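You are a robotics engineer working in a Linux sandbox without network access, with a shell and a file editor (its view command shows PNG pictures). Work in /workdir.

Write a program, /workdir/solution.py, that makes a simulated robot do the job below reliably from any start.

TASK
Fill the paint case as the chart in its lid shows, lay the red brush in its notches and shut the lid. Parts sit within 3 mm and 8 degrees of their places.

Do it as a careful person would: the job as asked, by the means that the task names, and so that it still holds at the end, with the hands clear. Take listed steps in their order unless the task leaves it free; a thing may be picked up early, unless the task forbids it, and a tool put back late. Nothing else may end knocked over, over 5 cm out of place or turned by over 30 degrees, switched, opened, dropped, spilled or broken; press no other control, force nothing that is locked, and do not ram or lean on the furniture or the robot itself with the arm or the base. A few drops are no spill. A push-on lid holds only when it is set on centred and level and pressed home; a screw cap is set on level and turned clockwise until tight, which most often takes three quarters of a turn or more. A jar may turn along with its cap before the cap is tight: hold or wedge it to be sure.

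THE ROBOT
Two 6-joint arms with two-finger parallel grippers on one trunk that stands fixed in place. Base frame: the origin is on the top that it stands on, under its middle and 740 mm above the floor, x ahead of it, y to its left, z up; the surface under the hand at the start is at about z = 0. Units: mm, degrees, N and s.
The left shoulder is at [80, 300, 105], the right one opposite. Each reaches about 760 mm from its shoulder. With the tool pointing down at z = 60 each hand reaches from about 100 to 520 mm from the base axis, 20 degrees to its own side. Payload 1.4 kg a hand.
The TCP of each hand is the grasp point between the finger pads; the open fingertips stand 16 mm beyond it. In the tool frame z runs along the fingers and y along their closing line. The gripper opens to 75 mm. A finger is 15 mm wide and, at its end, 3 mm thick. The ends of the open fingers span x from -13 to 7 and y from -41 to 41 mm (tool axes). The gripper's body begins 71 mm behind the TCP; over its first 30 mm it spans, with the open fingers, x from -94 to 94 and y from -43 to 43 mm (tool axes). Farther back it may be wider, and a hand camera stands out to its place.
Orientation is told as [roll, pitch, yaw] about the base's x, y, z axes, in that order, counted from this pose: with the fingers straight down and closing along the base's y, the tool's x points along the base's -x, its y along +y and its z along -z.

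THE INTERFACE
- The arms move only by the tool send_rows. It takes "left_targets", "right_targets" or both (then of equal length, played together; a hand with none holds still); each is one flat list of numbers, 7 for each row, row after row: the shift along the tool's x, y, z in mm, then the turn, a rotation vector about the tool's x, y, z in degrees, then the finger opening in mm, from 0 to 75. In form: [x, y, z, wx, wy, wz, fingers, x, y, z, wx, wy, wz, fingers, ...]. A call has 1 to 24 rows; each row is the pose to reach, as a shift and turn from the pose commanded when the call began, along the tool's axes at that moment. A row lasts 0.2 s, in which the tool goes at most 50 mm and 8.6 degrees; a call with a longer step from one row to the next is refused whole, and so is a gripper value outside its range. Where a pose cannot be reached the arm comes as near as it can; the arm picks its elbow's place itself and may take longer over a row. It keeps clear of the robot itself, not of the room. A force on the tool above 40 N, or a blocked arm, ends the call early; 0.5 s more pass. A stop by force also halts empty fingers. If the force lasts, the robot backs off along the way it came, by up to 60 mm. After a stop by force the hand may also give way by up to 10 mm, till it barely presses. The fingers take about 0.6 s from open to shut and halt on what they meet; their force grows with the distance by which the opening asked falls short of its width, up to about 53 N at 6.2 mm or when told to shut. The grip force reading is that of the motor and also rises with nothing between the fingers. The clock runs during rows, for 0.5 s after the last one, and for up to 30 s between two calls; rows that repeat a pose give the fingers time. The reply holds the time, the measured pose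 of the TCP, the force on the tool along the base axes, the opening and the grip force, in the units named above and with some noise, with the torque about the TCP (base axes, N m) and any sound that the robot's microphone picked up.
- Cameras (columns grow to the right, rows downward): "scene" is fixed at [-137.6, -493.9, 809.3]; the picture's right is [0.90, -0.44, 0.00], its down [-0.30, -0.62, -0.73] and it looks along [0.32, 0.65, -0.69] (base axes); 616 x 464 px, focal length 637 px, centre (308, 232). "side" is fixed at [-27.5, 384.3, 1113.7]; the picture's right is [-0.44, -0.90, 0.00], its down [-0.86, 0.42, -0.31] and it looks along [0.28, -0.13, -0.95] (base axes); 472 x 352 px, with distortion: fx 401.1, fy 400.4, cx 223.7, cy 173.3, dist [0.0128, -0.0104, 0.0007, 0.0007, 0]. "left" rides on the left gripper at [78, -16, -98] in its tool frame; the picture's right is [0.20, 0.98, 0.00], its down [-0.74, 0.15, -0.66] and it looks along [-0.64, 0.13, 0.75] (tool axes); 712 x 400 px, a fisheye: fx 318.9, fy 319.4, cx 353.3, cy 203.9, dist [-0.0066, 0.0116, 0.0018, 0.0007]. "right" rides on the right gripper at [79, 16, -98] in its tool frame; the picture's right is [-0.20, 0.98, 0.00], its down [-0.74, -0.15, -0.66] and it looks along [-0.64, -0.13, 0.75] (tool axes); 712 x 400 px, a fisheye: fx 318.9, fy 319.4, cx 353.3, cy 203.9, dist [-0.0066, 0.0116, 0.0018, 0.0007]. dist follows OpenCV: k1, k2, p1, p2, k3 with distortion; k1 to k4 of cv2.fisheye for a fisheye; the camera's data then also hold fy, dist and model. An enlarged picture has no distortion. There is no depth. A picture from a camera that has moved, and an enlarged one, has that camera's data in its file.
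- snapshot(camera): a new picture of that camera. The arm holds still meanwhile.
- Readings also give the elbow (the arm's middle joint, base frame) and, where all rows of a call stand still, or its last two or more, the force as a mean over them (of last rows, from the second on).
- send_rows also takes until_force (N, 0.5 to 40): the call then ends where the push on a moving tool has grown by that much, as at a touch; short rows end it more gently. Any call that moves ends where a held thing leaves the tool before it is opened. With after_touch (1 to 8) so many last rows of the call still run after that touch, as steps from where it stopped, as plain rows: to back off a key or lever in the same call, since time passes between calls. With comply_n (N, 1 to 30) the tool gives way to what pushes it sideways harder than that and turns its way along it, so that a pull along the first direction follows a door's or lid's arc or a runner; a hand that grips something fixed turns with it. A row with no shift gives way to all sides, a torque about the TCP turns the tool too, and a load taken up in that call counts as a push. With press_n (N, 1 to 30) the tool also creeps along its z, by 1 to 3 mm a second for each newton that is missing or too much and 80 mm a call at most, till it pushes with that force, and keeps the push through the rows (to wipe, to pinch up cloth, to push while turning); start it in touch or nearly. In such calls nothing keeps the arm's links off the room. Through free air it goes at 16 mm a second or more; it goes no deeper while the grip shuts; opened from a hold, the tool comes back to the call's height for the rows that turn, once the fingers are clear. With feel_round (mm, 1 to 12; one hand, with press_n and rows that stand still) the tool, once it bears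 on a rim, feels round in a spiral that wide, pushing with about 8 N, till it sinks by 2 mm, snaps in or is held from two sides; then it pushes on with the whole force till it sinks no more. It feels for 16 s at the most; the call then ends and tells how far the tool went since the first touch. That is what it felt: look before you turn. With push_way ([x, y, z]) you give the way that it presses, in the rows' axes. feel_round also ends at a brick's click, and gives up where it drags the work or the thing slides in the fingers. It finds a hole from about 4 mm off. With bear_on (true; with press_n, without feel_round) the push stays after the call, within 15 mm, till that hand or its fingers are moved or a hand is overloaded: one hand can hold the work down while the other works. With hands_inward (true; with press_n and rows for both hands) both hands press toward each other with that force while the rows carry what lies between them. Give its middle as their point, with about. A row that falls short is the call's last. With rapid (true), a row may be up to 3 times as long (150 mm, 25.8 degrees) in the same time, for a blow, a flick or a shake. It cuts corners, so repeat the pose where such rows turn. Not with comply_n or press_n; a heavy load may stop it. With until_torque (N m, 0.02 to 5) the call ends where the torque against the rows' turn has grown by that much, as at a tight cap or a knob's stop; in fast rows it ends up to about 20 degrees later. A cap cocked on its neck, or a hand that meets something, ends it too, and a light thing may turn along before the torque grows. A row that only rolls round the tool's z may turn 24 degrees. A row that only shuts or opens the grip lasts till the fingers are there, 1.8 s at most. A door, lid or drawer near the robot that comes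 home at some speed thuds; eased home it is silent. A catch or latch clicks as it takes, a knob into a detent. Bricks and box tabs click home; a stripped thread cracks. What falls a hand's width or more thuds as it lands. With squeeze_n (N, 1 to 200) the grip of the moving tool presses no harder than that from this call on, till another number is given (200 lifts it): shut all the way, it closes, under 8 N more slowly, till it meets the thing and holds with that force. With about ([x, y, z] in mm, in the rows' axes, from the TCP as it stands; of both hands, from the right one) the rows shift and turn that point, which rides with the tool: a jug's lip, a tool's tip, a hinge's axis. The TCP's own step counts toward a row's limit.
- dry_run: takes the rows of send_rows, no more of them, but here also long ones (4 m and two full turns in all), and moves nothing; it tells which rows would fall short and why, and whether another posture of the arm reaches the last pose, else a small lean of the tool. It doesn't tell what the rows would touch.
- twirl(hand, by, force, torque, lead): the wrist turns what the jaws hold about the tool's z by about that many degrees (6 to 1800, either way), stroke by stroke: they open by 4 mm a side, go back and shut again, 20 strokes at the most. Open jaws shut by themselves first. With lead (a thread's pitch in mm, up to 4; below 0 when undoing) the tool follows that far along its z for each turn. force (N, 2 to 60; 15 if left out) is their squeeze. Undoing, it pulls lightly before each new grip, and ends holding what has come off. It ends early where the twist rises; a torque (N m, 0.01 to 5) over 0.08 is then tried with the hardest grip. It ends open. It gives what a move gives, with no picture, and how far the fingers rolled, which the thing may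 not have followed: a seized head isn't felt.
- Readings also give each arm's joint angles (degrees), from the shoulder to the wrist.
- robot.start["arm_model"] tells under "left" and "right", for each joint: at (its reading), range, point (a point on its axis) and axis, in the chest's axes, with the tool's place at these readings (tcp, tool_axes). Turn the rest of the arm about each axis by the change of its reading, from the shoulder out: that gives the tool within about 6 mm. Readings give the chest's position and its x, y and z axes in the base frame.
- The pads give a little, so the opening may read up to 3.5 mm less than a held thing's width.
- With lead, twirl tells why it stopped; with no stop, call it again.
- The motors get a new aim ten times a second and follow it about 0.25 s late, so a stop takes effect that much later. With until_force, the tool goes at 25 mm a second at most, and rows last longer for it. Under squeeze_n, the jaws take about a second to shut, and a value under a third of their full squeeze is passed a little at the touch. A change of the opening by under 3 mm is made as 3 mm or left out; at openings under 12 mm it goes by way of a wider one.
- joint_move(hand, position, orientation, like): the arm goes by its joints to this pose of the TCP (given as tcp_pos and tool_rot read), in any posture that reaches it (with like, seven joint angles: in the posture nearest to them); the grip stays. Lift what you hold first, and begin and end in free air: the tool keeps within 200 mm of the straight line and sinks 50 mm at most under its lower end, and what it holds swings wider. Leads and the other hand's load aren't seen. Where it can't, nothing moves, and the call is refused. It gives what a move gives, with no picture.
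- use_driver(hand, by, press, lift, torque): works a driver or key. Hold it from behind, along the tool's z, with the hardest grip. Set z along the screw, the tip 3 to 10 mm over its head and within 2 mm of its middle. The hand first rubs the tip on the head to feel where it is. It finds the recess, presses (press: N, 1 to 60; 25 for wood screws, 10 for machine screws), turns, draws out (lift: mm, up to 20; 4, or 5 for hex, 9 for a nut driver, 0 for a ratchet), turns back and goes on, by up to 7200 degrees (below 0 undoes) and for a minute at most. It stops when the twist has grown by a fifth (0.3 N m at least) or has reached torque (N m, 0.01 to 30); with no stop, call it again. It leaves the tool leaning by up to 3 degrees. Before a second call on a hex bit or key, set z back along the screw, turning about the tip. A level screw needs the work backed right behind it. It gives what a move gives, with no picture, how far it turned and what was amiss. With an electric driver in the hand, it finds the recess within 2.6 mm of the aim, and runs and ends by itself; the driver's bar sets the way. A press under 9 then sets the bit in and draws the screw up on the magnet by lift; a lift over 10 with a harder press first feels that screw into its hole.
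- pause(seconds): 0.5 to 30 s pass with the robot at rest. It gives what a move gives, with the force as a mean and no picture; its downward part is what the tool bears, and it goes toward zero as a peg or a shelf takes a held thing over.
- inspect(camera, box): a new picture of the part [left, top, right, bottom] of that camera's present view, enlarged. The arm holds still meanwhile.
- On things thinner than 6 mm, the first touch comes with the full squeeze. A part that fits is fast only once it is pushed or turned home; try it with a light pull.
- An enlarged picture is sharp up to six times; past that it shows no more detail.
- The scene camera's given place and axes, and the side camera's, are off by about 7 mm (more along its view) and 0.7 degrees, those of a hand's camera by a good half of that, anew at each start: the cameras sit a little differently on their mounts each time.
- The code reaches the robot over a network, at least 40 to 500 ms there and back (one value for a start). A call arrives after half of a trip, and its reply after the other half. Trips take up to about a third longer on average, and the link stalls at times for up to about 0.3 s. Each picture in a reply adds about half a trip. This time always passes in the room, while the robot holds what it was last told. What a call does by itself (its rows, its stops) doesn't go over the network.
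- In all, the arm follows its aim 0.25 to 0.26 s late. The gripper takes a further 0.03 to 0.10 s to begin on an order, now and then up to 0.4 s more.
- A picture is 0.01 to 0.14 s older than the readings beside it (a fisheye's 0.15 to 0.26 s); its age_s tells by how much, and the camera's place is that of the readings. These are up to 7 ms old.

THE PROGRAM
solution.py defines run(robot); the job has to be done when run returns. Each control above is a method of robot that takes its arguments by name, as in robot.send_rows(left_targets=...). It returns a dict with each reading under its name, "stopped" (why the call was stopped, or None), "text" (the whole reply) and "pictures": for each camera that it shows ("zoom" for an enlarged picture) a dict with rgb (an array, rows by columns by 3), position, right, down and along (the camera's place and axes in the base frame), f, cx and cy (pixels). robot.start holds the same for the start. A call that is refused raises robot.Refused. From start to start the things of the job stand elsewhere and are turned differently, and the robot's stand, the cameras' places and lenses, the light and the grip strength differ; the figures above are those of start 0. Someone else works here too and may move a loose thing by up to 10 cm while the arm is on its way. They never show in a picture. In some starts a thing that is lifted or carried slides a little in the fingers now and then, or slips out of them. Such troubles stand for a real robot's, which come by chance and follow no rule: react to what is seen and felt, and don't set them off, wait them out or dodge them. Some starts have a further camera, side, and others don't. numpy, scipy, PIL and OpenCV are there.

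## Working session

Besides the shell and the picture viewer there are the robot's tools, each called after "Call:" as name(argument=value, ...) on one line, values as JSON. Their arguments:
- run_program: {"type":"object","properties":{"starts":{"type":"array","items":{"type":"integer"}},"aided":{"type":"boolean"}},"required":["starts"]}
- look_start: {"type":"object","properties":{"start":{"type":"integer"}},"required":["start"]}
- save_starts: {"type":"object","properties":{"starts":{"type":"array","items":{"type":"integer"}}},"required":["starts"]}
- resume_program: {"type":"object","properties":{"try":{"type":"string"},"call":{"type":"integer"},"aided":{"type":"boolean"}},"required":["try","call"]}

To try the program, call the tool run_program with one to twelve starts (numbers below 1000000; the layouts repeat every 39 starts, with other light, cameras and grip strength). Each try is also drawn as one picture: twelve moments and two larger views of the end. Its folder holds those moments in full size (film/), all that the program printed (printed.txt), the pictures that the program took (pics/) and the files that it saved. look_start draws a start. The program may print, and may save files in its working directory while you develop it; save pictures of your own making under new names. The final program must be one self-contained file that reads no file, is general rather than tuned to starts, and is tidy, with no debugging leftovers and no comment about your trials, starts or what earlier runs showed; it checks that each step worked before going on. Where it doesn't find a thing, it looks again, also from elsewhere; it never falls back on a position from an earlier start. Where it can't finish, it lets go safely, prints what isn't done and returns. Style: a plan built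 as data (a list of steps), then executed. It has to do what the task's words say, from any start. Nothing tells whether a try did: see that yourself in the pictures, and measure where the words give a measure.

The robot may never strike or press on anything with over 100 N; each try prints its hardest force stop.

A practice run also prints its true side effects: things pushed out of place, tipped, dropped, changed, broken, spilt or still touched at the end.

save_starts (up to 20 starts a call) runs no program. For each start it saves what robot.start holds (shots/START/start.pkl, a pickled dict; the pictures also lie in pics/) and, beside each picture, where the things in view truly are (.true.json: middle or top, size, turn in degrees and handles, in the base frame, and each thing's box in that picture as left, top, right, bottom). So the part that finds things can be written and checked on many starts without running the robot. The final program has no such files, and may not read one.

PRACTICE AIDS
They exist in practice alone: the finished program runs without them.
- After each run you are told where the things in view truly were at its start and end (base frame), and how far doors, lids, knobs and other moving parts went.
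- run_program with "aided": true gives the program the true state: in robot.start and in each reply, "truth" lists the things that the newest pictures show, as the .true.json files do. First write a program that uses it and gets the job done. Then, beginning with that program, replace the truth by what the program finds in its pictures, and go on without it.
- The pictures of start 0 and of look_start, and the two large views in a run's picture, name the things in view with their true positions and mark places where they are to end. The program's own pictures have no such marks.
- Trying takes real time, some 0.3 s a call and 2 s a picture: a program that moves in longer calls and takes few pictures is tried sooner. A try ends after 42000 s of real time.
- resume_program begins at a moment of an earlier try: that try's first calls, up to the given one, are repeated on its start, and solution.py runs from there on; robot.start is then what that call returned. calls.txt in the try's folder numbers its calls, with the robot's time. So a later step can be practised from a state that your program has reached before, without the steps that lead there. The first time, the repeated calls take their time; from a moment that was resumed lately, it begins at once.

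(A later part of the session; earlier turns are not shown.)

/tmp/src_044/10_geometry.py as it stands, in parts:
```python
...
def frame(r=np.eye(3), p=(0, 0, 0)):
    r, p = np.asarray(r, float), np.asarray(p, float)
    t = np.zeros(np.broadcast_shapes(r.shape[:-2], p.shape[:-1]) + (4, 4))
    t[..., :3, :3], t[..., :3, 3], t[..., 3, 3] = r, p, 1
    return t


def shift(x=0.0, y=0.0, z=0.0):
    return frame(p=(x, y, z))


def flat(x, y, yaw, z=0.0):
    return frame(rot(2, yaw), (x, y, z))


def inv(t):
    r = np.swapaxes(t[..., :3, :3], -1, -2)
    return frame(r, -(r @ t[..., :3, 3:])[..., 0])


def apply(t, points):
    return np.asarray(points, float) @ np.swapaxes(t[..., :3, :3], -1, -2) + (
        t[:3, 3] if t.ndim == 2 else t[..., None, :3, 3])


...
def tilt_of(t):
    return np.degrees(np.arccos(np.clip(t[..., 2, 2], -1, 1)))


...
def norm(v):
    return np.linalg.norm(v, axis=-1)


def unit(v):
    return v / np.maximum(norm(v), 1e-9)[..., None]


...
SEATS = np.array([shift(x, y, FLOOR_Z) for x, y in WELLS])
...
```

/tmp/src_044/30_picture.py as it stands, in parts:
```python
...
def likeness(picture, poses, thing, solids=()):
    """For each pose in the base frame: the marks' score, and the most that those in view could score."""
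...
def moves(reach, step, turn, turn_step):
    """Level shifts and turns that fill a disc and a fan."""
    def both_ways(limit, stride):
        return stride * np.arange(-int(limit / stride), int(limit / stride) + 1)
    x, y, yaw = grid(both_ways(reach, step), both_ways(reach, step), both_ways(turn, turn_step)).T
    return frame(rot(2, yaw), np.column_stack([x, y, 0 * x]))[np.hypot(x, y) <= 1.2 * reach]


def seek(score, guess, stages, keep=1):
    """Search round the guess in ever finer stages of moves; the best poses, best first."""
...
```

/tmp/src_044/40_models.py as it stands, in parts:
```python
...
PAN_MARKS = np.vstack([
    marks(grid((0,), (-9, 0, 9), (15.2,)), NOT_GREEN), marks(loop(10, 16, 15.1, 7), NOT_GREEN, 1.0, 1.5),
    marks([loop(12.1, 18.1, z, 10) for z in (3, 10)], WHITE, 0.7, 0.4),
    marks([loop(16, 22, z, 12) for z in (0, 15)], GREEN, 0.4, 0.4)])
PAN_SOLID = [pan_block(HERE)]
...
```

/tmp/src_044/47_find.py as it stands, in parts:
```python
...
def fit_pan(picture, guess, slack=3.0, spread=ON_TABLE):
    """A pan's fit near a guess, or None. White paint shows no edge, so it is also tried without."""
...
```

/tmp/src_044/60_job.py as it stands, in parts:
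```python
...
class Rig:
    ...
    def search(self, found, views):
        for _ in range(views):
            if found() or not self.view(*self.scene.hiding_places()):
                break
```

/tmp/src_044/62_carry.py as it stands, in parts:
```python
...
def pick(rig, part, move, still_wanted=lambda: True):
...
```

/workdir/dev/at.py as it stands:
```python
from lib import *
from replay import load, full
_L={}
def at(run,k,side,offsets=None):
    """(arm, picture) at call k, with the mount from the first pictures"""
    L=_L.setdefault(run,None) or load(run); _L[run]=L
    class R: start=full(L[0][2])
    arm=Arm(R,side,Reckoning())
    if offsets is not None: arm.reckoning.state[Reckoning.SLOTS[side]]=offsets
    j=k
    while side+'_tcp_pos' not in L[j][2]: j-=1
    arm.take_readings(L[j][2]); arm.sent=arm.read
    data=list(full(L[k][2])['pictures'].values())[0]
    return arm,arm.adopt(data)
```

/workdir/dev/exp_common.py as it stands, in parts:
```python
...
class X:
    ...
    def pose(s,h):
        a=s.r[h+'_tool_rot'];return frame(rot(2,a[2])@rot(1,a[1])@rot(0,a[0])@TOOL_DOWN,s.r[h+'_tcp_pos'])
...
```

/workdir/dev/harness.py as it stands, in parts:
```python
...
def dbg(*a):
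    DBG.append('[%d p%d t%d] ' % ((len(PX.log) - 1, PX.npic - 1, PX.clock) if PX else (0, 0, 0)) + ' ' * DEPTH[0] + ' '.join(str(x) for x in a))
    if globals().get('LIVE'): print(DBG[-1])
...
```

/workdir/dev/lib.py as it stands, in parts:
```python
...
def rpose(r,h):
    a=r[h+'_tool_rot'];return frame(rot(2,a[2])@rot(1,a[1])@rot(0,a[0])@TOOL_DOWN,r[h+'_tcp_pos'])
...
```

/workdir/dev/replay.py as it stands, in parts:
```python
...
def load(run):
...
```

```bash
cd /workdir; OMP_NUM_THREADS=1 python dev/pm.py 44_300 3 520 440 442 479 489 574 586; cat src/52_parts.py; sed -n 1,75p src/40_models.py
```

```text
# ---------------------------------------------------------------------------
# The parts that are moved
# ---------------------------------------------------------------------------

def colour_gap(a, b, shade=0.28):
    """How unlike two colours are, in standard deviations; shade may dim either by a share, and gloss may pale it."""
    a, b = np.broadcast_arrays(np.maximum(a, 0) + 0.1, np.maximum(b, 0) + 0.1)
    middle = np.sqrt(a * b)
    causes = np.stack([(1 - 0.1 / middle) * np.asarray(shade)[..., None], 0.055 / middle], -1)
    spread = causes @ np.swapaxes(causes, -1, -2) + np.eye(3) * (0.035 + 0.008 / middle[..., None]) ** 2
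    d = np.log(a / b)[..., None]
    return np.sqrt((d * np.linalg.solve(spread, d)).sum((-1, -2)))


def is_white(colour):
    return colour.min() > 0.68


def best_colour(readings, sharp_enough):
    """The median of (sharpness, colour) readings, in which the sharp ones count most."""
    sharpness, colours = map(np.array, zip(*readings))
    return colours[np.argmin(norm(colours[:, None] - colours) @ np.minimum(sharpness, sharp_enough) ** 2)]


@dataclass
class Grip:
    """The tool's frame in a part's: tool as the fingers come down, squared after the pads have turned the part."""
    tool: np.ndarray
    squared: np.ndarray
    width: float
    opening: float
    liking: float


@cache
def grip_frame(heading, pitch, lowest, aside=0.0, lean=0.0):
    """A tool frame with the pads' ends over the origin, or aside of it, and the fingers' lowest corner at a height."""
    r = rot(2, heading) @ rot(0, lean) @ rot(1, pitch) @ TOOL_DOWN
    corners = np.array([(TIP_FRONT, 0, TIP_Z), (TIP_BACK, 0, TIP_Z), (-13, 0, 6)]) @ r.T
    x, y, _ = r @ (-1, 0, 12) + rot(2, heading) @ (aside, 0, 0)
    return frame(r, (-x, -y, lowest - corners[:, 2].min()))


GAPE, NARROW_GAPE = 16.0, 7.0
PITCHES = (-50, -40, -30, -20, -10, 0, 10, 20, 30, 40)


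@dataclass(eq=False)
class Pan:
    """pose is None while a hand holds it; doubt tells how far off it may be."""
    pose: np.ndarray
    doubt: float
    readings: list = field(default_factory=list)
    seen: int = 0

    NAME, SQUEEZE, MIDDLE = "pan", 30, PAN_MIDDLE
    BALLS = balls(grid((-12, 0, 12), (-18, 0, 18), (0, 15)), 0)
    block = staticmethod(pan_block)

    @property
    def colour(self):
        return best_colour(self.readings, CLOSE)

    @property
    def stands(self):
        """Whether it is upright on the table."""
        return self.pose is not None and self.pose[2, 3] < 1.5 and tilt_of(self.pose) < 1

    @property
    def tumbled(self):
        return stance_of(self.pose) != UPRIGHT

    @classmethod
    def bottom(cls, pose):
        return apply(pose, cls.BALLS[:, :3])[:, 2].min()

    @staticmethod
    def on_table(pose):
        stance = STANCES[stance_of(pose)]
        return level(pose @ inv(stance)) @ stance

    def edges(self, eye):
        return pan_edges(eye, not is_white(self.colour))

    def unlike(self, colours):
        """How unlike each of the colours its readings are on the whole."""
        sharpness, seen = map(np.array, zip(*self.readings))
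        gaps = colour_gap(colours[:, None], seen, np.where(sharpness > CLOSE, 0.15, 0.28))
        return np.sqrt(np.average(np.minimum(gaps, 8) ** 2, 1, np.minimum(sharpness, 2) ** 2))

    def grips(self, pose):
        """Grips from above, whichever way up it is; across its length is best."""
        stance = STANCES[stance_of(pose)]
        x, y, z = np.abs(stance[:3, :3]) @ PAN
        depth, gapes = (8.0, [GAPE]) if self.bottom(pose) < 1.5 else (6.5, [NARROW_GAPE, GAPE])
        return [Grip(*[inv(stance) @ grip_frame(heading, pitch, z - depth)] * 2, width, width + gape,
                     -2 * (width < y) - 0.06 * abs(pitch - 5) - 0.3 * (max(gapes) - gape))
                for heading, width in ((0, y), (90, x), (180, y), (270, x)) for pitch in PITCHES for gape in gapes]

    def makeshift_grips(self):
        """Off-centre, leaning and skew grips, good enough to get a pan out of a tight place."""
        ways = [way for way in grid((0, 1, -1), (0, 1, -1), (0, 1, -1, 1.8, -1.8)) if not (way[0] and way[2])]
        return [Grip(grip_frame(heading + 15 * skew, pitch, 7.0 - abs(lean), aside * (15 - width / 4),
                                lean * 340 / width),
                     grip_frame(heading, pitch, 7.0), width, width + 12 + 3 * abs(lean) + 6 * abs(skew),
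                     -2 - 0.04 * abs(pitch) - abs(aside) - 1.5 * abs(lean) - 4 * abs(skew))
                for heading, width in zip((0, 90, 180, 270), PAN[[1, 0, 1, 0]])
                for pitch in PITCHES for aside, lean, skew in ways if not self.tumbled]

    @classmethod
    def ways_to_lie(cls, pose):
        """Frames over the origin, and their likings, at which to let go a pan that is now posed so.

        A hand can roll a tumbled one by a little less than a quarter turn; from there it falls on the next face.
        """
        stance = stance_of(pose)
        if stance == UPRIGHT:
            return HERE[None], [0.0]
        rolled = [frame(rot(axis, tilt)) @ STANCES[goal] for axis in (0, 1) for tilt in (-20, 20)
                  for goal in ((ON_ITS_SIDE, ON_ITS_SIDE + 1) if stance == UPSIDE_DOWN else (UPRIGHT,))]
        rolled = [shift(z=-cls.bottom(way)) @ way for way in rolled]
        return np.array([STANCES[stance]] + rolled), [-30.0] + [0.0] * len(rolled)

    def locate(self, picture):
        """Its fit in a close picture, the same way round as it was thought to be; or None."""
        return (self.stands or self.doubt <= 10) and self.fit_near(picture) or self.fit_round(picture)

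    def fit_round(self, picture):
        middle = shift(*apply(self.pose, PAN_MIDDLE))
        guesses = middle @ moves(10, 5, 20, 20) @ inv(middle) @ self.pose
        rating, fit = max((rate_fallen_pan(picture, guess, self.colour) for guess in guesses), key=lambda pair: pair[0])
        return fit if rating > 0.45 else None

    def fit_near(self, picture):
        stages = [moves(9, 3, 10, 5), moves(2, 1, 4, 2)] if self.stands else []
        guesses = [self.pose, *seek(lambda poses: likeness(picture, poses, PAN_MARKS, PAN_SOLID)[0], self.pose, stages)]
        nearer = frame(p=np.outer((0, 4, -4), unit(picture.pose[:3, 3] - self.pose[:3, 3])))
        return best_fit(fit_pan(picture, guess, slack, (5, 5, 5, 3, 3, 4))
                        for pose in guesses for guess in nearer @ pose for slack in (2.5, 4.5))


@dataclass(eq=False)
class Brush:
    """Its x runs from the middle toward the bristles."""
    pose: np.ndarray
    doubt: float

    NAME, SQUEEZE, MIDDLE = "brush", 20, (0, 0, 0)
    BALLS = balls(line((-74, 0, 0), (74, 0, 0), 12), BRUSH_RADIUS)
    block, edges, tumbled = staticmethod(brush_block), staticmethod(brush_edges), False

    @staticmethod
    def on_table(pose):
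        return level(pose, BRUSH_RADIUS)

    @staticmethod
    def ways_to_lie(_):
        return shift(z=BRUSH_RADIUS + 1.5)[None], [0.0]

    def grips(self, pose, places=(-15, 0, 15)):
        """Being round, it can be taken off its rest by leaning fingers."""
        z = pose[2, 3]
        lowest, width = -min(5.0, z - 0.8), 2 * BRUSH_RADIUS
        opening = width + (NARROW_GAPE if z == LAID_Z else GAPE)
        squares = [(shift(x) @ grip_frame(heading, pitch, lowest), -0.06 * abs(pitch) - 0.1 * abs(x))
                   for heading in (0, 180) for pitch in PITCHES for x in places]
        return [Grip(frame(rot(0, lean)) @ square, square, width, opening + abs(lean) / 6, liking - 0.12 * abs(lean))
                for square, liking in squares for lean in ((0, 17, -17, 34, -34) if z == REST_Z else (0,))]

    def makeshift_grips(self):
        return self.grips(self.pose, (-24, 24))

    def locate(self, picture):
        """Its fit in a close picture, or None. Off its rest it may lie aslant on something.

        Seen end on, its distance shows poorly, so a level fit at the height at which it was is preferred.
        """
        guesses = [seek(lambda poses: likeness(picture, poses, BRUSH_MARKS)[0], picture.at_height(self.pose, z),
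                        [moves(12, 2, 6, 2), moves(2, 1, 1, 1)])[0] for z in (25.0, REST_Z, 11.0, BRUSH_RADIUS)]
        slants = frame(rot(1, np.array([0.0] if self.pose[2, 3] == REST_Z else [0, 6, -6])))
        free = best_fit(fit_brush(picture, guess @ slant, 4.5, 4.0) for guess in guesses for slant in slants)
        if free is None:
            return None
        fit = fit_brush(picture, picture.at_height(level(free.pose, free.pose[2, 3]), self.pose[2, 3]), 4.5, 1.0)
        return fit if fit and fit.share > free.share - 0.12 else free


class Load:
    """A part in a hand. gripped is its frame in the tool's as the pads squared it, held that as last seen."""

    SLIPS = shift(z=12) @ from_vector(grid((0, -4, 4), (0,), (0, 4, 8), (0,), (0, -12, 12), (0,))) @ shift(z=-12)

    def __init__(self, part, seen, width):
        self.part, self.width, self.setbacks = part, width, 0
        self.closing = np.abs(seen[1, :3]) == np.abs(seen[1, :3]).max()
        axis = seen[:3, :3] @ self.closing
        square = Rotation.from_rotvec(np.cross(axis * np.sign(axis[1]), (0, 1, 0))).as_matrix()
        self.gripped = self.held = frame(square @ seen[:3, :3], seen[:3, 3])
        self.held[1, 3] -= apply(self.held, part.MIDDLE)[1]

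    def balls(self):
        return np.column_stack([apply(self.held, self.part.BALLS[:, :3]), self.part.BALLS[:, 3]])

    def find(self, picture, tool):
        """See how the part sits now. Between the pads it can only slide along them and turn about the closing line."""
        def fit(guess, slide, turn):
            spread = np.r_[np.where(self.closing, 0.4, slide), np.where(self.closing, turn, 0.7)]
            return fit_edges(picture, tool @ guess, self.part.edges, reaches(picture, tool, 2.0), spread)

        def rating(slid):
            change = to_vector(inv(tool @ self.gripped) @ slid.pose)
            return slid.share - 0.01 * norm(change[:3]) - 0.005 * norm(change[3:])

        best = fit(self.gripped, 0.7, 1.0)
        if best.share < 0.8:
            slipped = max((fit(slip @ self.gripped, 3.0, 6.0) for slip in self.SLIPS), key=rating)
            dbg('  load %.2f/%d slipped %.2f/%d' % (best.share, best.shown, slipped.share, slipped.shown), to_vector(inv(tool @ self.gripped) @ slipped.pose))  #D
            if rating(slipped) > best.share + 0.06 and slipped.found > best.found and slipped.share > 0.5:
                best, self.gripped = slipped, inv(tool) @ slipped.pose
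        if best.share < 0.42:
            raise Awkward(f"the {self.part.NAME} is not seen in the hand")
        self.held = inv(tool) @ best.pose


# ---------------------------------------------------------------------------
# How the things look
# ---------------------------------------------------------------------------

FOUR_WAYS = np.array([(1.0, 0, 0), (-1, 0, 0), (0, 1, 0), (0, -1, 0)])
PAN_MARKS = np.vstack([
    marks(grid((0,), (-9, 0, 9), (15.2,)), NOT_GREEN), marks(loop(10, 16, 15.1, 7), NOT_GREEN, 1.0, 1.5),
    marks([loop(12.1, 18.1, z, 10) for z in (3, 10)], WHITE, 0.7, 0.4),
    marks([loop(16, 22, z, 12) for z in (0, 15)], GREEN, 0.4, 0.4)])
PAN_SOLID = [pan_block(HERE)]
BLOB_CORE = marks(grid((-6, 0, 6), (-6, 0, 6), (15,)), NOT_GREEN)
BLOB_RING = marks(apply(frame(rot(2, np.arange(0, 360, 30))), [(34, 0, 7)]), GREEN, 1.0, 0.0)
BRUSH_MARKS = np.vstack([
    marks(line((-73, 0, 0), (FERRULE[0] - 3, 0, 0), 5), RED),
    marks(grid((-65, -55, 15, 25), (-3.2, 3.2), (0,)), RED, 0.3, 0.0),
    marks(grid(np.linspace(-70, 60, 10), (-11, 11), (0,)), NOT_RED, 0.2, 1.0),
    marks(grid((-92, -84, 37, 44, 51), (0,), (0,)), NOT_RED, 0.4, 1.0),
    marks(grid((38, 46, 54, 68), (0,), (0,)), NOT_GREEN, 0.7, 0.7),
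    marks(grid((35, 47, 55), (0,), (0,)), WHITE, 0.7, 0.0),
    marks(grid((-100, -92, -84), (0,), (0,)), NOT_WHITE, 0.3, 0.5),
    marks(grid((-90, -70, 70, 90), (-22, 22), (0,)), GREEN, 0.3, 0.0)])


def paint_edges(eye, step):
    x, y = PAINT_HALF
    return outline((-x, -y, PAINT_Z[0]), (x, y, PAINT_Z[1]), 0.0, eye, step, WHITE_BEGINS)


def pan_edges(eye, painted=True):
    """The outline of a pan and of its paint; if no paint shows, the near edges of its top or bottom instead."""
    half = np.r_[PAN[:2] / 2, 0]
    rows = [outline(-half, half + (0, 0, PAINT_Z[0]), PAN_ROUND, eye, 1.5, ANY_EDGE)]
    if eye[2] > PAN[2] and painted:
        return np.vstack(rows + [paint_edges(eye, 1.5)])
    for outward in FOUR_WAYS:
        if (eye - outward * half) @ outward > 0 and not 0 <= eye[2] <= PAN[2]:
            middle = outward * half + (0, 0, PAN_ROUND if eye[2] < 0 else PAINT_Z[0] - PAN_ROUND)
            along = np.cross(outward, (0, 0, 1)) * (half - 1)
            rows.append(edge_points(middle - along, middle + along, outward, 1.5, ANY_EDGE))
    return np.vstack(rows)


def turned_outline(xs, radii, eye, kind):
    """Edges along the silhouette of a body that is round about its x."""
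    toward, slopes = unit(eye * (0, 1, 1)), np.gradient(radii, xs)
    cosines = (radii + slopes * (eye[0] - xs)) / (eye @ toward)
    xs, radii, slopes, cosines = (values[np.abs(cosines) < 1, None] for values in (xs, radii, slopes, cosines))
    rows = []
    for side in (1, -1):
        radial = cosines * toward + side * np.sqrt(1 - cosines ** 2) * np.cross((1, 0, 0), toward)
        points, outward = xs * (1, 0, 0) + radii * radial, unit(radial - slopes * (1, 0, 0))
        rows.append(np.hstack([points, unit(np.cross(outward, eye - points)), outward, np.full_like(xs, kind)]))
    return np.vstack(rows)


def brush_edges(eye):
    """The outlines of the red handle with its round end and of the bristles, and the ferrule's two rims."""
    cap = np.radians(np.arange(-88, 0, 5))
    shaft = np.arange(BRUSH_END - BRUSH_HALF, FERRULE[0], 6)
    rows = [turned_outline(np.r_[shaft[0] + BRUSH_END * np.sin(cap), shaft],
                           (BRUSH_RADIUS - 0.3) * np.r_[np.cos(cap), np.ones(len(shaft))], eye, RED_ENDS),
            turned_outline(np.linspace(68, 76, 8), np.linspace(4.0, 1.2, 8), eye, ANY_EDGE)]
    for x, kind in zip(FERRULE, (RED_ENDS, WHITE_ENDS)):
        radial = rot(0, np.linspace(-45, 45, 12)) @ unit(eye * (0, 1, 1))
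        rows.append(np.hstack([(x, 0, 0) + BRUSH_RADIUS * radial, np.cross((1, 0, 0), radial),
                               np.tile((1, 0, 0, kind), (len(radial), 1))]))
    return np.vstack(rows)


def seated_blocks(filled, pad):
    return [pan_block(SEATS[k], pad) for k in filled]
```

View /workdir/view/m.png

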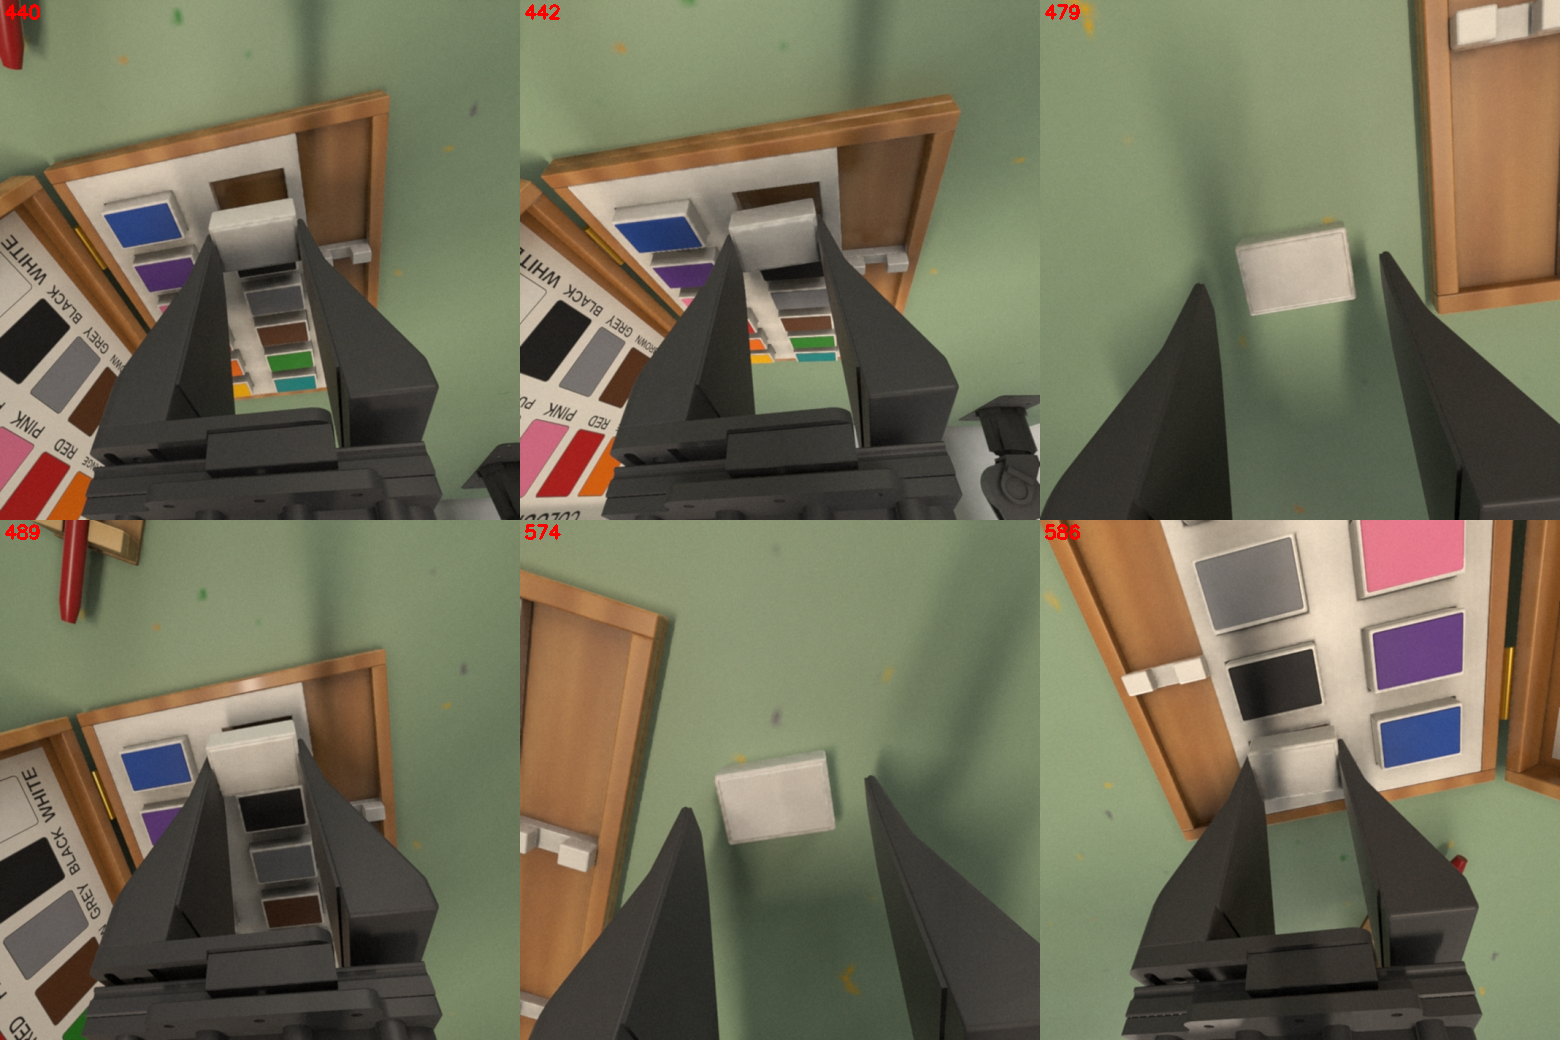

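```bash
cd /workdir; cat > dev/t62.py <<'E'
import re,glob,numpy as np,sys
rows=[]
for f in sorted(glob.glob('/workdir/runs/0[34]*/dbg.txt')):
    run=f.split('/')[3]
    if int(run[:3])<39: continue
    L=open(f).read().split('\n'); col=None; what=None
    for l in L:
        m=re.search(r' pick (pan|brush)\((.*?)\)',l)
        if m: what=m.group(1); desc=m.group(2)
        m=re.search(r'colour (\[.*?\]|None) \[(.*?)\]',l)
        if m: col=np.array(m.group(2).split(),float)
        m=re.search(r'^\[(\d+) .* close \[(.*?)\]',l)
        if m and what=='pan' and desc.endswith('t0') and desc.split()[2]=='0':
            v=np.array(m.group(2).split(),float); rows.append((run,int(m.group(1)),col.min()>0.68,v))
for w in (False,True):
    V=np.array([r[3] for r in rows if r[2]==w]); t=np.hypot(V[:,3],V[:,4])
    print('white',w,len(V),'tilt pct',np.percentile(t,[50,90,97,100]).round(1),'z',np.percentile(V[:,2],[0,3,50,97,100]).round(1))
for r in rows:
    if np.hypot(*r[3][3:5])>4.5: print(r)
E
python dev/t62.py | cut -c1-170; dev/f.sh 044_start300 425 440 150; sed -n 195,289p src/30_picture.py; sed -n 1,52p src/47_find.py
```

```text
white False 850 tilt pct [ 0.8  1.6  2.4 10.2] z [-13.1  -1.5   0.2   2.5  11.5]
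white True 70 tilt pct [ 0.9  3.2  5.4 11.6] z [-4.1 -2.3  0.6  2.5  2.9]
('039_start130', 395, np.False_, array([-0.9, -0. ,  1. , -5.1,  1.4, -0.6]))
('039_start137', 249, np.False_, array([ 0. ,  0.3, -1.2,  0.5,  5.2, -0. ]))
('039_start137', 521, np.True_, array([-1.8, -0.3,  0.9,  0.6, -5.4, -0.9]))
('039_start160', 75, np.False_, array([-0.2,  0.3,  2. , -1.4, 10.1,  0.3]))
('040_start194', 251, np.False_, array([ 0.5,  1.1, -6.2, -0.9, -8. ,  0. ]))
('041_start202', 423, np.False_, array([-1.7,  0.6, -5.4,  0.7,  9.8, -0.2]))
('041_start203', 141, np.False_, array([ -2.3,  -2.1, -13.1,  -9.2,   1.6,   0.3]))
('041_start204', 367, np.False_, array([ 2.4, -1.3, -5.8, -1.2,  6.1, -0.2]))
('043_start241', 355, np.False_, array([-0.3,  0.6, -8.6,  0.9,  9.2,  0.1]))
('043_start255', 444, np.True_, array([-0.3, -1.3,  0.2, -1.1,  4.5, -0.8]))
('043_start271', 557, np.True_, array([-1.1, -0.1, -1.7, -0.6,  5. ,  0.2]))
('044_start271', 213, np.False_, array([-1. , -0.2,  0.5,  2.5, -4.6,  0.3]))
('044_start290', 268, np.False_, array([-1.8, -2.3, -1.4,  0.9,  7.4, -0.3]))
('044_start300', 479, np.True_, array([-0.5, -0.7, -3.8,  0.5, 10.1,  0.1]))
('044_start300', 574, np.True_, array([  3.6,  -0.7,  -4.1,   0. , -11.6,  -0.7]))
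[425]   confirm_seat right pan(351 -170 8 y-86 t1) 10
[426]    lodged 4 [ 0.2 -0.3  0.  -1.4  0.4  0.4]
[426]    lodged 5 [ 0.1 -0.  -0.9 -0.6 -1.2  0.4]
[426]    lodged 9 [-0.2 -0.3 -0.3 -0.2 -0.   0.4]
[426]    lodged 10 [ 0.3  0.  -0.6 -0.2 -1.5 -0.1]
[426] attempt fill well 6 of the front row
[426]  look_where_it_fell 
[426]  pick pan(82 106 0 y11 t0) Move(23.2 right w36 (-1 0 23 y180 t0) ->(354 -204 6 y94 t0))
[428]   pic right case ('0.85', (8, 2)) pans 1 as 1
[429]   colour [0.78 0.77 0.73] [1.01 0.95 0.9 ] 3.139442004352044
[431]   colour [1.   0.96 0.92] [0.96 0.92 0.87] 3.911999904773628
[431]   close [0.3 0.5 2.2 0.4 0.7 0.2] [ 0.6  1.5 -1.4 -1.2  0.2 -1.9]
[433]   down [-0.2  0.1  0.1  0.1  0.  -0.2]
[435]  seat_pan right 11
[437]    pic right case ('0.89', (9, 2)) pans 1 as 1
[439]   pic right case ('0.91', (9, 2)) pans 1 as 1
[440]     load 0.44/83 slipped 0.89/83 [ 4.8  0.2  3.4 -0.1 -8.1  0. ]
[440]   gaps [-2.2 -1.4] h 31.4 pan [ 3.  -1.8 29.6 -0.4 -7.8 -0.4] held [ 4.5 -0.2 18.6] 
ANY_EDGE, WHITE_ENDS, WHITE_BEGINS, WOOD_ENDS, DARK_ENDS, RED_ENDS = range(6)
EDGE_COLOURS = np.array([(0, 0, 0), (0.4, 0, -1.0), (0.25, 0.4, 0.35), (-0.8, 0.8, 0), (0.3, 0.4, 0.3),
                         (-0.45, 0.85, 0)], np.float32)


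def edge_points(a, b, outward, step, kind):
    """Rows along a straight edge, short of its ends."""
    a, b = np.asarray(a, float), np.asarray(b, float)
    count = max(2, int(round(norm(b - a) / step)))
    points = a + np.outer((np.arange(count) + 1.0) / (count + 1), b - a)
    return np.hstack([points, np.tile(np.r_[unit(b - a), outward, kind], (count, 1))])


def outline(low, high, radius, eye, step, kind):
    """Edges along the silhouette of a box with rounded edges."""
    centre, half = np.add(high, low) / 2, np.subtract(high, low) / 2 - radius
    rows = [np.zeros((0, 10))]
    for axis in range(3):
        along, first, second = np.roll(np.eye(3), -axis, 0)
        for u, v in itertools.product((first, -first), (second, -second)):
            middle = centre + (u + v) * half
            if ((eye - middle) @ u > radius) != ((eye - middle) @ v > radius) and half[axis] > step:
                outward = unit(np.cross(along, eye - middle))
                outward *= np.sign(outward @ (u + v))
                middle = middle + radius * outward
                rows.append(edge_points(middle - along * half, middle + along * half, outward, step, kind))
    return np.vstack(rows)


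def find_edges(picture, pose, edges, reach):
    """Search across the edges of a thing (pose: thing to camera). Gives pixels, normals and weights."""
    at = picture.project(apply(pose, edges[:, :3]))
    along = unit(picture.project(apply(pose, edges[:, :3] + 0.3 * edges[:, 3:6])) - at)
    outward = picture.project(apply(pose, edges[:, :3] + 0.3 * edges[:, 6:9])) - at
    normal = along[:, ::-1] * (-1, 1)
    normal *= np.sign((normal * outward).sum(1))[:, None]
    offsets = np.arange(-np.ceil(reach) - 3, np.ceil(reach) + 3.1, 0.5)
    across = at[:, None] + offsets[:, None] * normal[:, None]
    values = sum(picture.sample(across + k * along[:, None]) for k in (-1.5, 0, 1.5)) / 3
    slope = ndimage.gaussian_filter1d(values, 2.0, axis=1, order=1)
    kind = edges[:, 9].astype(int)
    strength = (slope * EDGE_COLOURS[kind][:, None]).sum(2)
    size = norm(slope) / 2
    strength = np.where((kind == ANY_EDGE)[:, None] | (kind == WHITE_BEGINS)[:, None] & (strength > 0), size, strength)
    inner = strength[:, 1:-1]
    peak = (inner >= strength[:, :-2]) & (inner > strength[:, 2:]) & (np.abs(offsets[1:-1]) <= reach + 0.5)
    score = np.where(peak, inner * np.exp(-0.5 * (offsets[1:-1] / reach) ** 2), 0)
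    k, rows = score.argmax(1) + 1, np.arange(len(edges))
    left, middle, right = strength[rows, k - 1], strength[rows, k], strength[rows, k + 1]
    nudge = np.clip(0.5 * (left - right) / np.minimum(left - 2 * middle + right, -1e-6), -1, 1)
    found = at + (offsets[k] + 0.5 * nudge)[:, None] * normal
    weight = ramp(middle / (values.max((1, 2)) + 20), 0.005, 0.015) * (score.max(1) > 0)
    return found, normal, np.where(picture.shows(at, 4), weight * picture.shows(found, 4), np.nan)


@dataclass
class Fit:
    pose: np.ndarray
    found: float = 0.0
    shown: int = 0
    covariance: np.ndarray = None

    @property
    def share(self):
        return self.found / max(self.shown, 1)

    @property
    def merit(self):
        return self.found * self.share


def fit_edges(picture, guess, edges_from, reaches, spread, prior=None):
    """Move a thing (base frame) till its edges lie on the picture's, held to the prior within the spread."""
    pose = inv(picture.pose) @ guess
    prior = pose if prior is None else inv(picture.pose) @ prior
    stiffness = np.diag(1 / np.square(spread))
    probes = from_vector(np.eye(6) * 0.01)
    for reach in reaches:
        edges = edges_from(inv(pose)[:3, 3])
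        found, normal, weight = find_edges(picture, pose, edges, reach)
        shown = ~np.isnan(weight)
        points, found, normal, weight = edges[shown, :3], found[shown], normal[shown], weight[shown]
        scale = max(0.7, reach / 2.5)

        def misses(p):
            return ((picture.project(apply(p, points)) - found) * normal).sum(-1)

        for _ in range(3):
            miss = misses(pose)
            slopes = (misses(pose @ probes) - miss).T / 0.01
            w = weight / (1 + (miss / scale) ** 2) ** 2 / scale ** 2
            information = slopes.T @ (slopes * w[:, None]) + stiffness
            pull = slopes.T @ (w * miss) + stiffness @ to_vector(inv(prior) @ pose)
            pose = pose @ from_vector(-np.linalg.solve(information, pull))
    return Fit(picture.pose @ pose, weight @ (np.abs(misses(pose)) < 1.2), len(points), np.linalg.inv(information))


# ---------------------------------------------------------------------------
# Finding things in a picture
# ---------------------------------------------------------------------------

NEAR_STAGES = [moves(15, 3, 4, 2), moves(2, 1, 1, 1)]
FINE_STAGES = [moves(4, 4, 3, 3), moves(3, 1, 2, 1)]
ON_TABLE = (9, 9, 4, 3, 3, 6)
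TABLE_SHADE, RIM_SHADE, PAINT_SHEEN, PAPER = 0.74, 1.15, 0.06, (1.02, 0.92, 0.86)
CLOSE = 3.2
LEANS = from_vector([(0, 0, 0, x, y, 0) for x, y in ((0, 0), (16, 0), (-16, 0), (0, 16), (0, -16))])


def reaches(picture, pose, slack):
    """Ever shorter search lengths (pixels) for a thing whose guess may be slack mm off."""
    first = max(3.0, slack * picture.sharpness(pose[:3, 3]))
    return (*np.geomspace(first, 2, 2 + int(2.2 * np.log(first / 2))), 2)


def level_frames(points, yaws=(0,)):
    return frame(rot(2, np.asarray(yaws, float))[None], np.asarray(points)[:, None]).reshape(-1, 4, 4)


def peaks(poses, values, least, apart, most):
    """The best poses that score at least so much and lie well apart."""
    values, best = values.copy(), []
    while len(best) < most and len(values) and values.max() >= least:
        best.append(poses[values.argmax()])
        values[norm(poses[:, :2, 3] - best[-1][:2, 3]) < apart] = -np.inf
    return best


def scored(score, poses, batch=3000):
    return np.concatenate([score(poses[k:k + batch]) for k in range(0, len(poses), batch)] + [[]])


def best_fit(fits):
    return max(filter(None, fits), key=lambda fit: fit.merit, default=None)


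def fit_case(picture, guess, filled, lid):
    """The case's fit near a guess, or None if the picture's edges do not bear it out."""
    fit = fit_edges(picture, guess, lambda eye: case_edges(filled, lid, eye), reaches(picture, guess, 5.0), [9] * 6)
    return fit if fit.share > 0.61 and fit.found >= 70 and tilt_of(fit.pose) < 9 and abs(fit.pose[2, 3]) < 30 else None


def has_case_colours(picture, pose, filled, lid):
    thing, solids = tray_marks(filled), CASE_SOLID + lid_blocks(HERE, lid) + seated_blocks(filled, 1.0)
    thing = thing[(thing[:, 3] != WOOD) | (unit(picture.eye(pose) - thing[:, :3])[:, 2] > 0.5)]
    return match(picture, pose[None], thing, solids, 0.15)[0] > 0.45
```

```bash
cd /workdir/dev; cat > t63.py <<'E'
from lib import *
from replay import load
L=load('44_300')
for k in (431,437,439,440,442,447,449,453,456,460,479,485,489,491,493,498,500,506,522,574,584,586,588,592,596,600,669,679,681,683):
    tr=L[k][2].get('truth')
    if not tr: print(k,'-'); continue
    j=k
    while 'right_tcp_pos' not in L[j][2]: j-=1
    T=rpose(L[j][2],'right'); P=[t for t in tr if t['name']=='paint pan']; c=[t for t in tr if t['name']=='paint case']
    p=min(P,key=lambda t:norm(np.array(t['centre'])-T[:3,3]))
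    C=flat(*c[0]['centre'][:2],c[0]['yaw'])@shift(0,-2) if c else None
    print(k,'tilt',p['tilt'],'z',p['centre'][2],p['foot_top_z'],'in well',apply(inv(C@SEATS[11]),p['centre'])[:2] if c else None,'in tool',apply(inv(T),p['centre']),'w',L[j][2]['right_width'],'tool tilt %.1f'%(180-tilt_of(T)))
E
OMP_NUM_THREADS=1 python t63.py | cut -c1-200; grep -n "TRAY_Z\|^PAN\b\|^PAN,\|WELL_HALF =\|PAINT_Z =\|PAN_ROUND =\|PAINT_HALF" ../src/10_geometry.py
```

```text
431 tilt 0 z 8.0 [0.0, 15.0] in well [-319.93 -250.05] in tool [ 2.98  5.37 36.33] w 51.2 tool tilt 1.1
437 tilt 1 z 45.0 [37.0, 53.0] in well [-87.55 -14.02] in tool [-3.94  1.62 16.55] w 35.2 tool tilt 1.3
439 tilt 4 z 43.0 [35.0, 52.0] in well [-2.04 -0.99] in tool [-4.98 -0.16 16.75] w 35.2 tool tilt 1.5
440 tilt 4 z 43.0 [35.0, 52.0] in well [-1.04 -1.03] in tool [-3.98 -0.15 16.76] w 35.2 tool tilt 1.5
442 tilt 18 z 24.0 [11.0, 36.0] in well [-4.9   3.11] in tool [-4.13 -1.11 15.12] w 35.2 tool tilt 13.5
447 tilt 15 z 20.0 [8.0, 32.0] in well [-4.9   3.11] in tool [-4.75 -1.88 12.08] w 35.2 tool tilt 15.4
449 tilt 16 z 20.0 [8.0, 33.0] in well [-4.9   3.11] in tool [-5.61 -2.07 11.78] w 35.2 tool tilt 16.5
453 tilt 18 z 20.0 [7.0, 33.0] in well [-3.9   3.07] in tool [-6.87 -3.49 10.69] w 35.2 tool tilt 18.5
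456 tilt 14 z 41.0 [29.0, 52.0] in well [ 10.43 -16.44] in tool [-3.12 -0.59 12.58] w 35.2 tool tilt 14.4
460 tilt 12 z 29.0 [18.0, 40.0] in well [ 17.46 -15.68] in tool [ 3.74 -0.57 13.34] w 35.2 tool tilt 14.9
479 tilt 0 z 8.0 [0.0, 15.0] in well [  13.14 -110.59] in tool [-4.04  1.25 29.97] w 52.4 tool tilt 19.8
485 tilt 2 z 47.0 [39.0, 55.0] in well [ 16.84 -90.71] in tool [ 1.77  1.16 10.8 ] w 35.2 tool tilt 12.6
489 tilt 10 z 49.0 [39.0, 59.0] in well [ 3.99 -0.2 ] in tool [-2.52  0.58 12.44] w 35.2 tool tilt 21.4
491 tilt 9 z 31.0 [20.0, 41.0] in well [0.03 0.94] in tool [-2.27  0.32 10.89] w 35.2 tool tilt 4.2
493 tilt 9 z 25.0 [14.0, 35.0] in well [-1.94  2.01] in tool [-2.32  0.38 10.77] w 35.2 tool tilt 5.6
498 tilt 11 z 20.0 [9.0, 31.0] in well [-1.9  3. ] in tool [-3.89 -0.42 10.21] w 35.2 tool tilt 6.0
500 tilt 11 z 20.0 [8.0, 31.0] in well [1.06 1.9 ] in tool [-3.63 -0.63  9.66] w 35.2 tool tilt 6.2
506 tilt 13 z 20.0 [8.0, 32.0] in well [2.03 0.87] in tool [-2.72 -1.9  10.32] w 35.2 tool tilt 7.8
522 tilt 2 z 19.0 [11.0, 27.0] in well [0.06 1.94] in tool [-5.38 -1.79  8.67] w 35.2 tool tilt 13.7
574 tilt 0 z 8.0 [0.0, 15.0] in well [  -8.98 -113.82] in tool [-14.97  -2.14  28.99] w 52.0 tool tilt 20.6
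584 tilt 12 z 50.0 [40.0, 61.0] in well [-0.01 -0.06] in tool [ 0.55 -0.73  9.07] w 35.2 tool tilt 20.2
586 tilt 6 z 26.0 [16.0, 36.0] in well [-2.94  2.04] in tool [ 2.5  -1.36  8.28] w 35.2 tool tilt 12.3
588 tilt 6 z 24.0 [14.0, 33.0] in well [-0.9   2.97] in tool [ 2.39 -1.73  8.04] w 35.2 tool tilt 12.2
592 tilt 7 z 19.0 [9.0, 29.0] in well [1.06 1.9 ] in tool [ 2.14 -1.11  8.46] w 35.2 tool tilt 13.4
596 tilt 9 z 21.0 [10.0, 32.0] in well [ 0.96 -1.1 ] in tool [ 3.86 -0.37  7.98] w 35.2 tool tilt 14.6
600 tilt 10 z 21.0 [10.0, 33.0] in well [ 1.96 -1.13] in tool [ 3.31 -0.28  7.63] w 35.2 tool tilt 15.6
669 tilt 0 z 8.0 [0.0, 15.0] in well [ 74.92 -60.72] in tool [-8.03 -0.04 27.86] w 52.6 tool tilt 19.9
679 tilt 1 z 44.0 [36.0, 52.0] in well [2.06 1.87] in tool [-7.36 -0.27 16.44] w 35.2 tool tilt 21.9
681 tilt 9 z 28.0 [17.0, 38.0] in well [-2.04 -0.99] in tool [-6.75  1.48 15.57] w 35.2 tool tilt 14.3
683 tilt 9 z 25.0 [15.0, 36.0] in well [-0.97  0.97] in tool [-6.6   1.91 16.2 ] w 35.2 tool tilt 14.4
120:PAN = np.array([24.0, 36.0, 15.0])
122:TRAY_Z, FLOOR_Z = 11.0, 6.0
124:WELL_HALF = (12.5, 18.5)
125:PAINT_HALF, PAINT_Z, PAN_ROUND = (10.66, 16.66), (14.05, 14.5), 0.9
316:    return [block(case, (-x, front, 0), (x, y, TRAY_Z)), block(case, (-x, -y, 0), (x, front, FLOOR_Z)),
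317:            block(case, (-x, -y, 0), (x, -back, TRAY_Z)),
318:            block(case, (-x, -y, 0), (-side, y, TRAY_Z)), block(case, (side, -y, 0), (x, y, TRAY_Z))]
```

```bash
cd /workdir/dev; cat > t64.py <<'E'
from lib import *
import re
from at import at
CASES=[('39_130',395),('39_137',249),('39_137',521),('39_160',75),('40_194',251),('41_202',423),('41_203',141),('41_204',367),('43_241',355),('43_255',444),('43_271',557),('44_271',213),('44_290',268),('44_300',479),('44_300',574)]
def case(run,k):
    a,b=run.split('_'); L=open('/workdir/runs/%03d_start%s/dbg.txt'%(int(a),b)).read().split('\n')
    for l in L:
        m=re.search(r' pick pan\((\S+) (\S+) 0 y(\S+) t0\) Move\(\S+ (\w+) w\d+ \((\S+) (\S+) (\S+) y(\S+) t(\d+)',l)
        if m: pick=m
        m=re.search(r'^\[%d .* close \[(.*?)\] \[(.*?)\]'%k,l)
        if m: break
    arm,pic=at(run,k,pick.group(4),np.array(m.group(2).split(),float))
    guess=flat(*map(float,pick.groups()[:3]))
    return arm,pic,guess
if __name__=='__main__':
  for run,k in CASES:
    arm,pic,guess=case(run,k)
    guesses=[guess,*seek(lambda poses: likeness(pic, poses, PAN_MARKS, PAN_SOLID)[0], guess, [moves(9, 3, 10, 5), moves(2, 1, 4, 2)])]
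    nearer = frame(p=np.outer((0, 4, -4), unit(pic.pose[:3, 3] - guess[:3, 3])))
    F=[fit_pan(pic, g, slack, (5, 5, 5, 3, 3, 4)) for pose in guesses for g in nearer @ pose for slack in (2.5, 4.5)]
    F=sorted(filter(None,F),key=lambda f:-f.merit); seen=[]
    for f in F:
        s=(round(f.merit),round(float(f.share),2),f.shown,round(tilt_of(f.pose)),round(f.pose[2,3]))
        if not any(abs(s[3]-t[3])<2 and abs(s[4]-t[4])<2 and s[2]==t[2] for t in seen): seen.append(s)
    print(run,k,'slack %.1f skew %.1f'%(pic.slack,np.degrees(pic.skew)),seen[:5])
E
OMP_NUM_THREADS=1 timeout 560 python t64.py | cut -c1-220
```

```text
39_130 395 slack 6.8 skew 2.4 [(99, 0.8, 154, 5, 1), (98, 0.8, 153, 5, 1), (67, 0.66, 153, 5, -2)]
39_137 249 slack 6.8 skew 2.4 [(106, 0.8, 164, 2, 3), (81, 0.7, 164, 6, -1), (81, 0.7, 164, 4, 0), (78, 0.82, 115, 6, -9)]
39_137 521 slack 9.0 skew 2.4 []
39_160 75 slack 15.5 skew 2.4 [(123, 0.86, 164, 10, 2), (90, 0.88, 115, 4, -4), (72, 0.66, 164, 2, 1), (69, 0.65, 164, 10, -4)]
40_194 251 slack 12.4 skew 2.4 [(135, 0.91, 164, 8, -6), (112, 0.82, 164, 1, -2), (82, 0.79, 130, 5, -12), (68, 0.77, 115, 3, -8)]
41_202 423 slack 7.0 skew 2.4 [(128, 0.88, 164, 10, -5), (119, 0.9, 148, 4, -4), (113, 0.93, 130, 4, -12), (108, 0.81, 164, 2, 0), (102, 0.88, 130, 10, -15)]
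41_203 141 slack 14.4 skew 2.4 [(124, 0.87, 164, 2, -3), (108, 0.81, 164, 7, -6), (91, 0.74, 164, 5, -16), (83, 0.71, 164, 7, -9), (78, 0.69, 164, 2, -11)]
41_204 367 slack 8.0 skew 2.4 [(92, 0.75, 164, 1, 0), (80, 0.78, 130, 6, -6), (68, 0.72, 130, 4, -10)]
43_241 355 slack 8.9 skew 2.4 [(137, 0.91, 164, 9, -9), (121, 0.86, 164, 1, -4), (65, 0.63, 164, 1, -10)]
43_255 444 slack 9.3 skew 2.4 [(69, 0.65, 164, 5, 0)]
43_271 557 slack 12.0 skew 2.4 [(63, 0.65, 148, 5, -2)]
44_271 213 slack 9.2 skew 2.4 [(111, 0.82, 164, 0, 3), (98, 0.92, 115, 2, -7), (85, 0.72, 164, 5, 0), (74, 0.99, 76, 0, -6), (74, 0.67, 164, 9, -7)]
44_290 268 slack 9.0 skew 2.4 [(106, 0.8, 164, 8, -2), (88, 0.73, 164, 1, -3), (64, 0.75, 115, 3, -15), (63, 0.74, 115, 9, -18)]
44_300 479 slack 8.0 skew 2.4 [(94, 0.9, 115, 10, -4), (79, 0.83, 115, 1, 1)]
44_300 574 slack 7.4 skew 2.4 [(117, 0.95, 130, 12, -4), (101, 0.88, 130, 1, 1), (86, 0.86, 115, 1, 1)]
```

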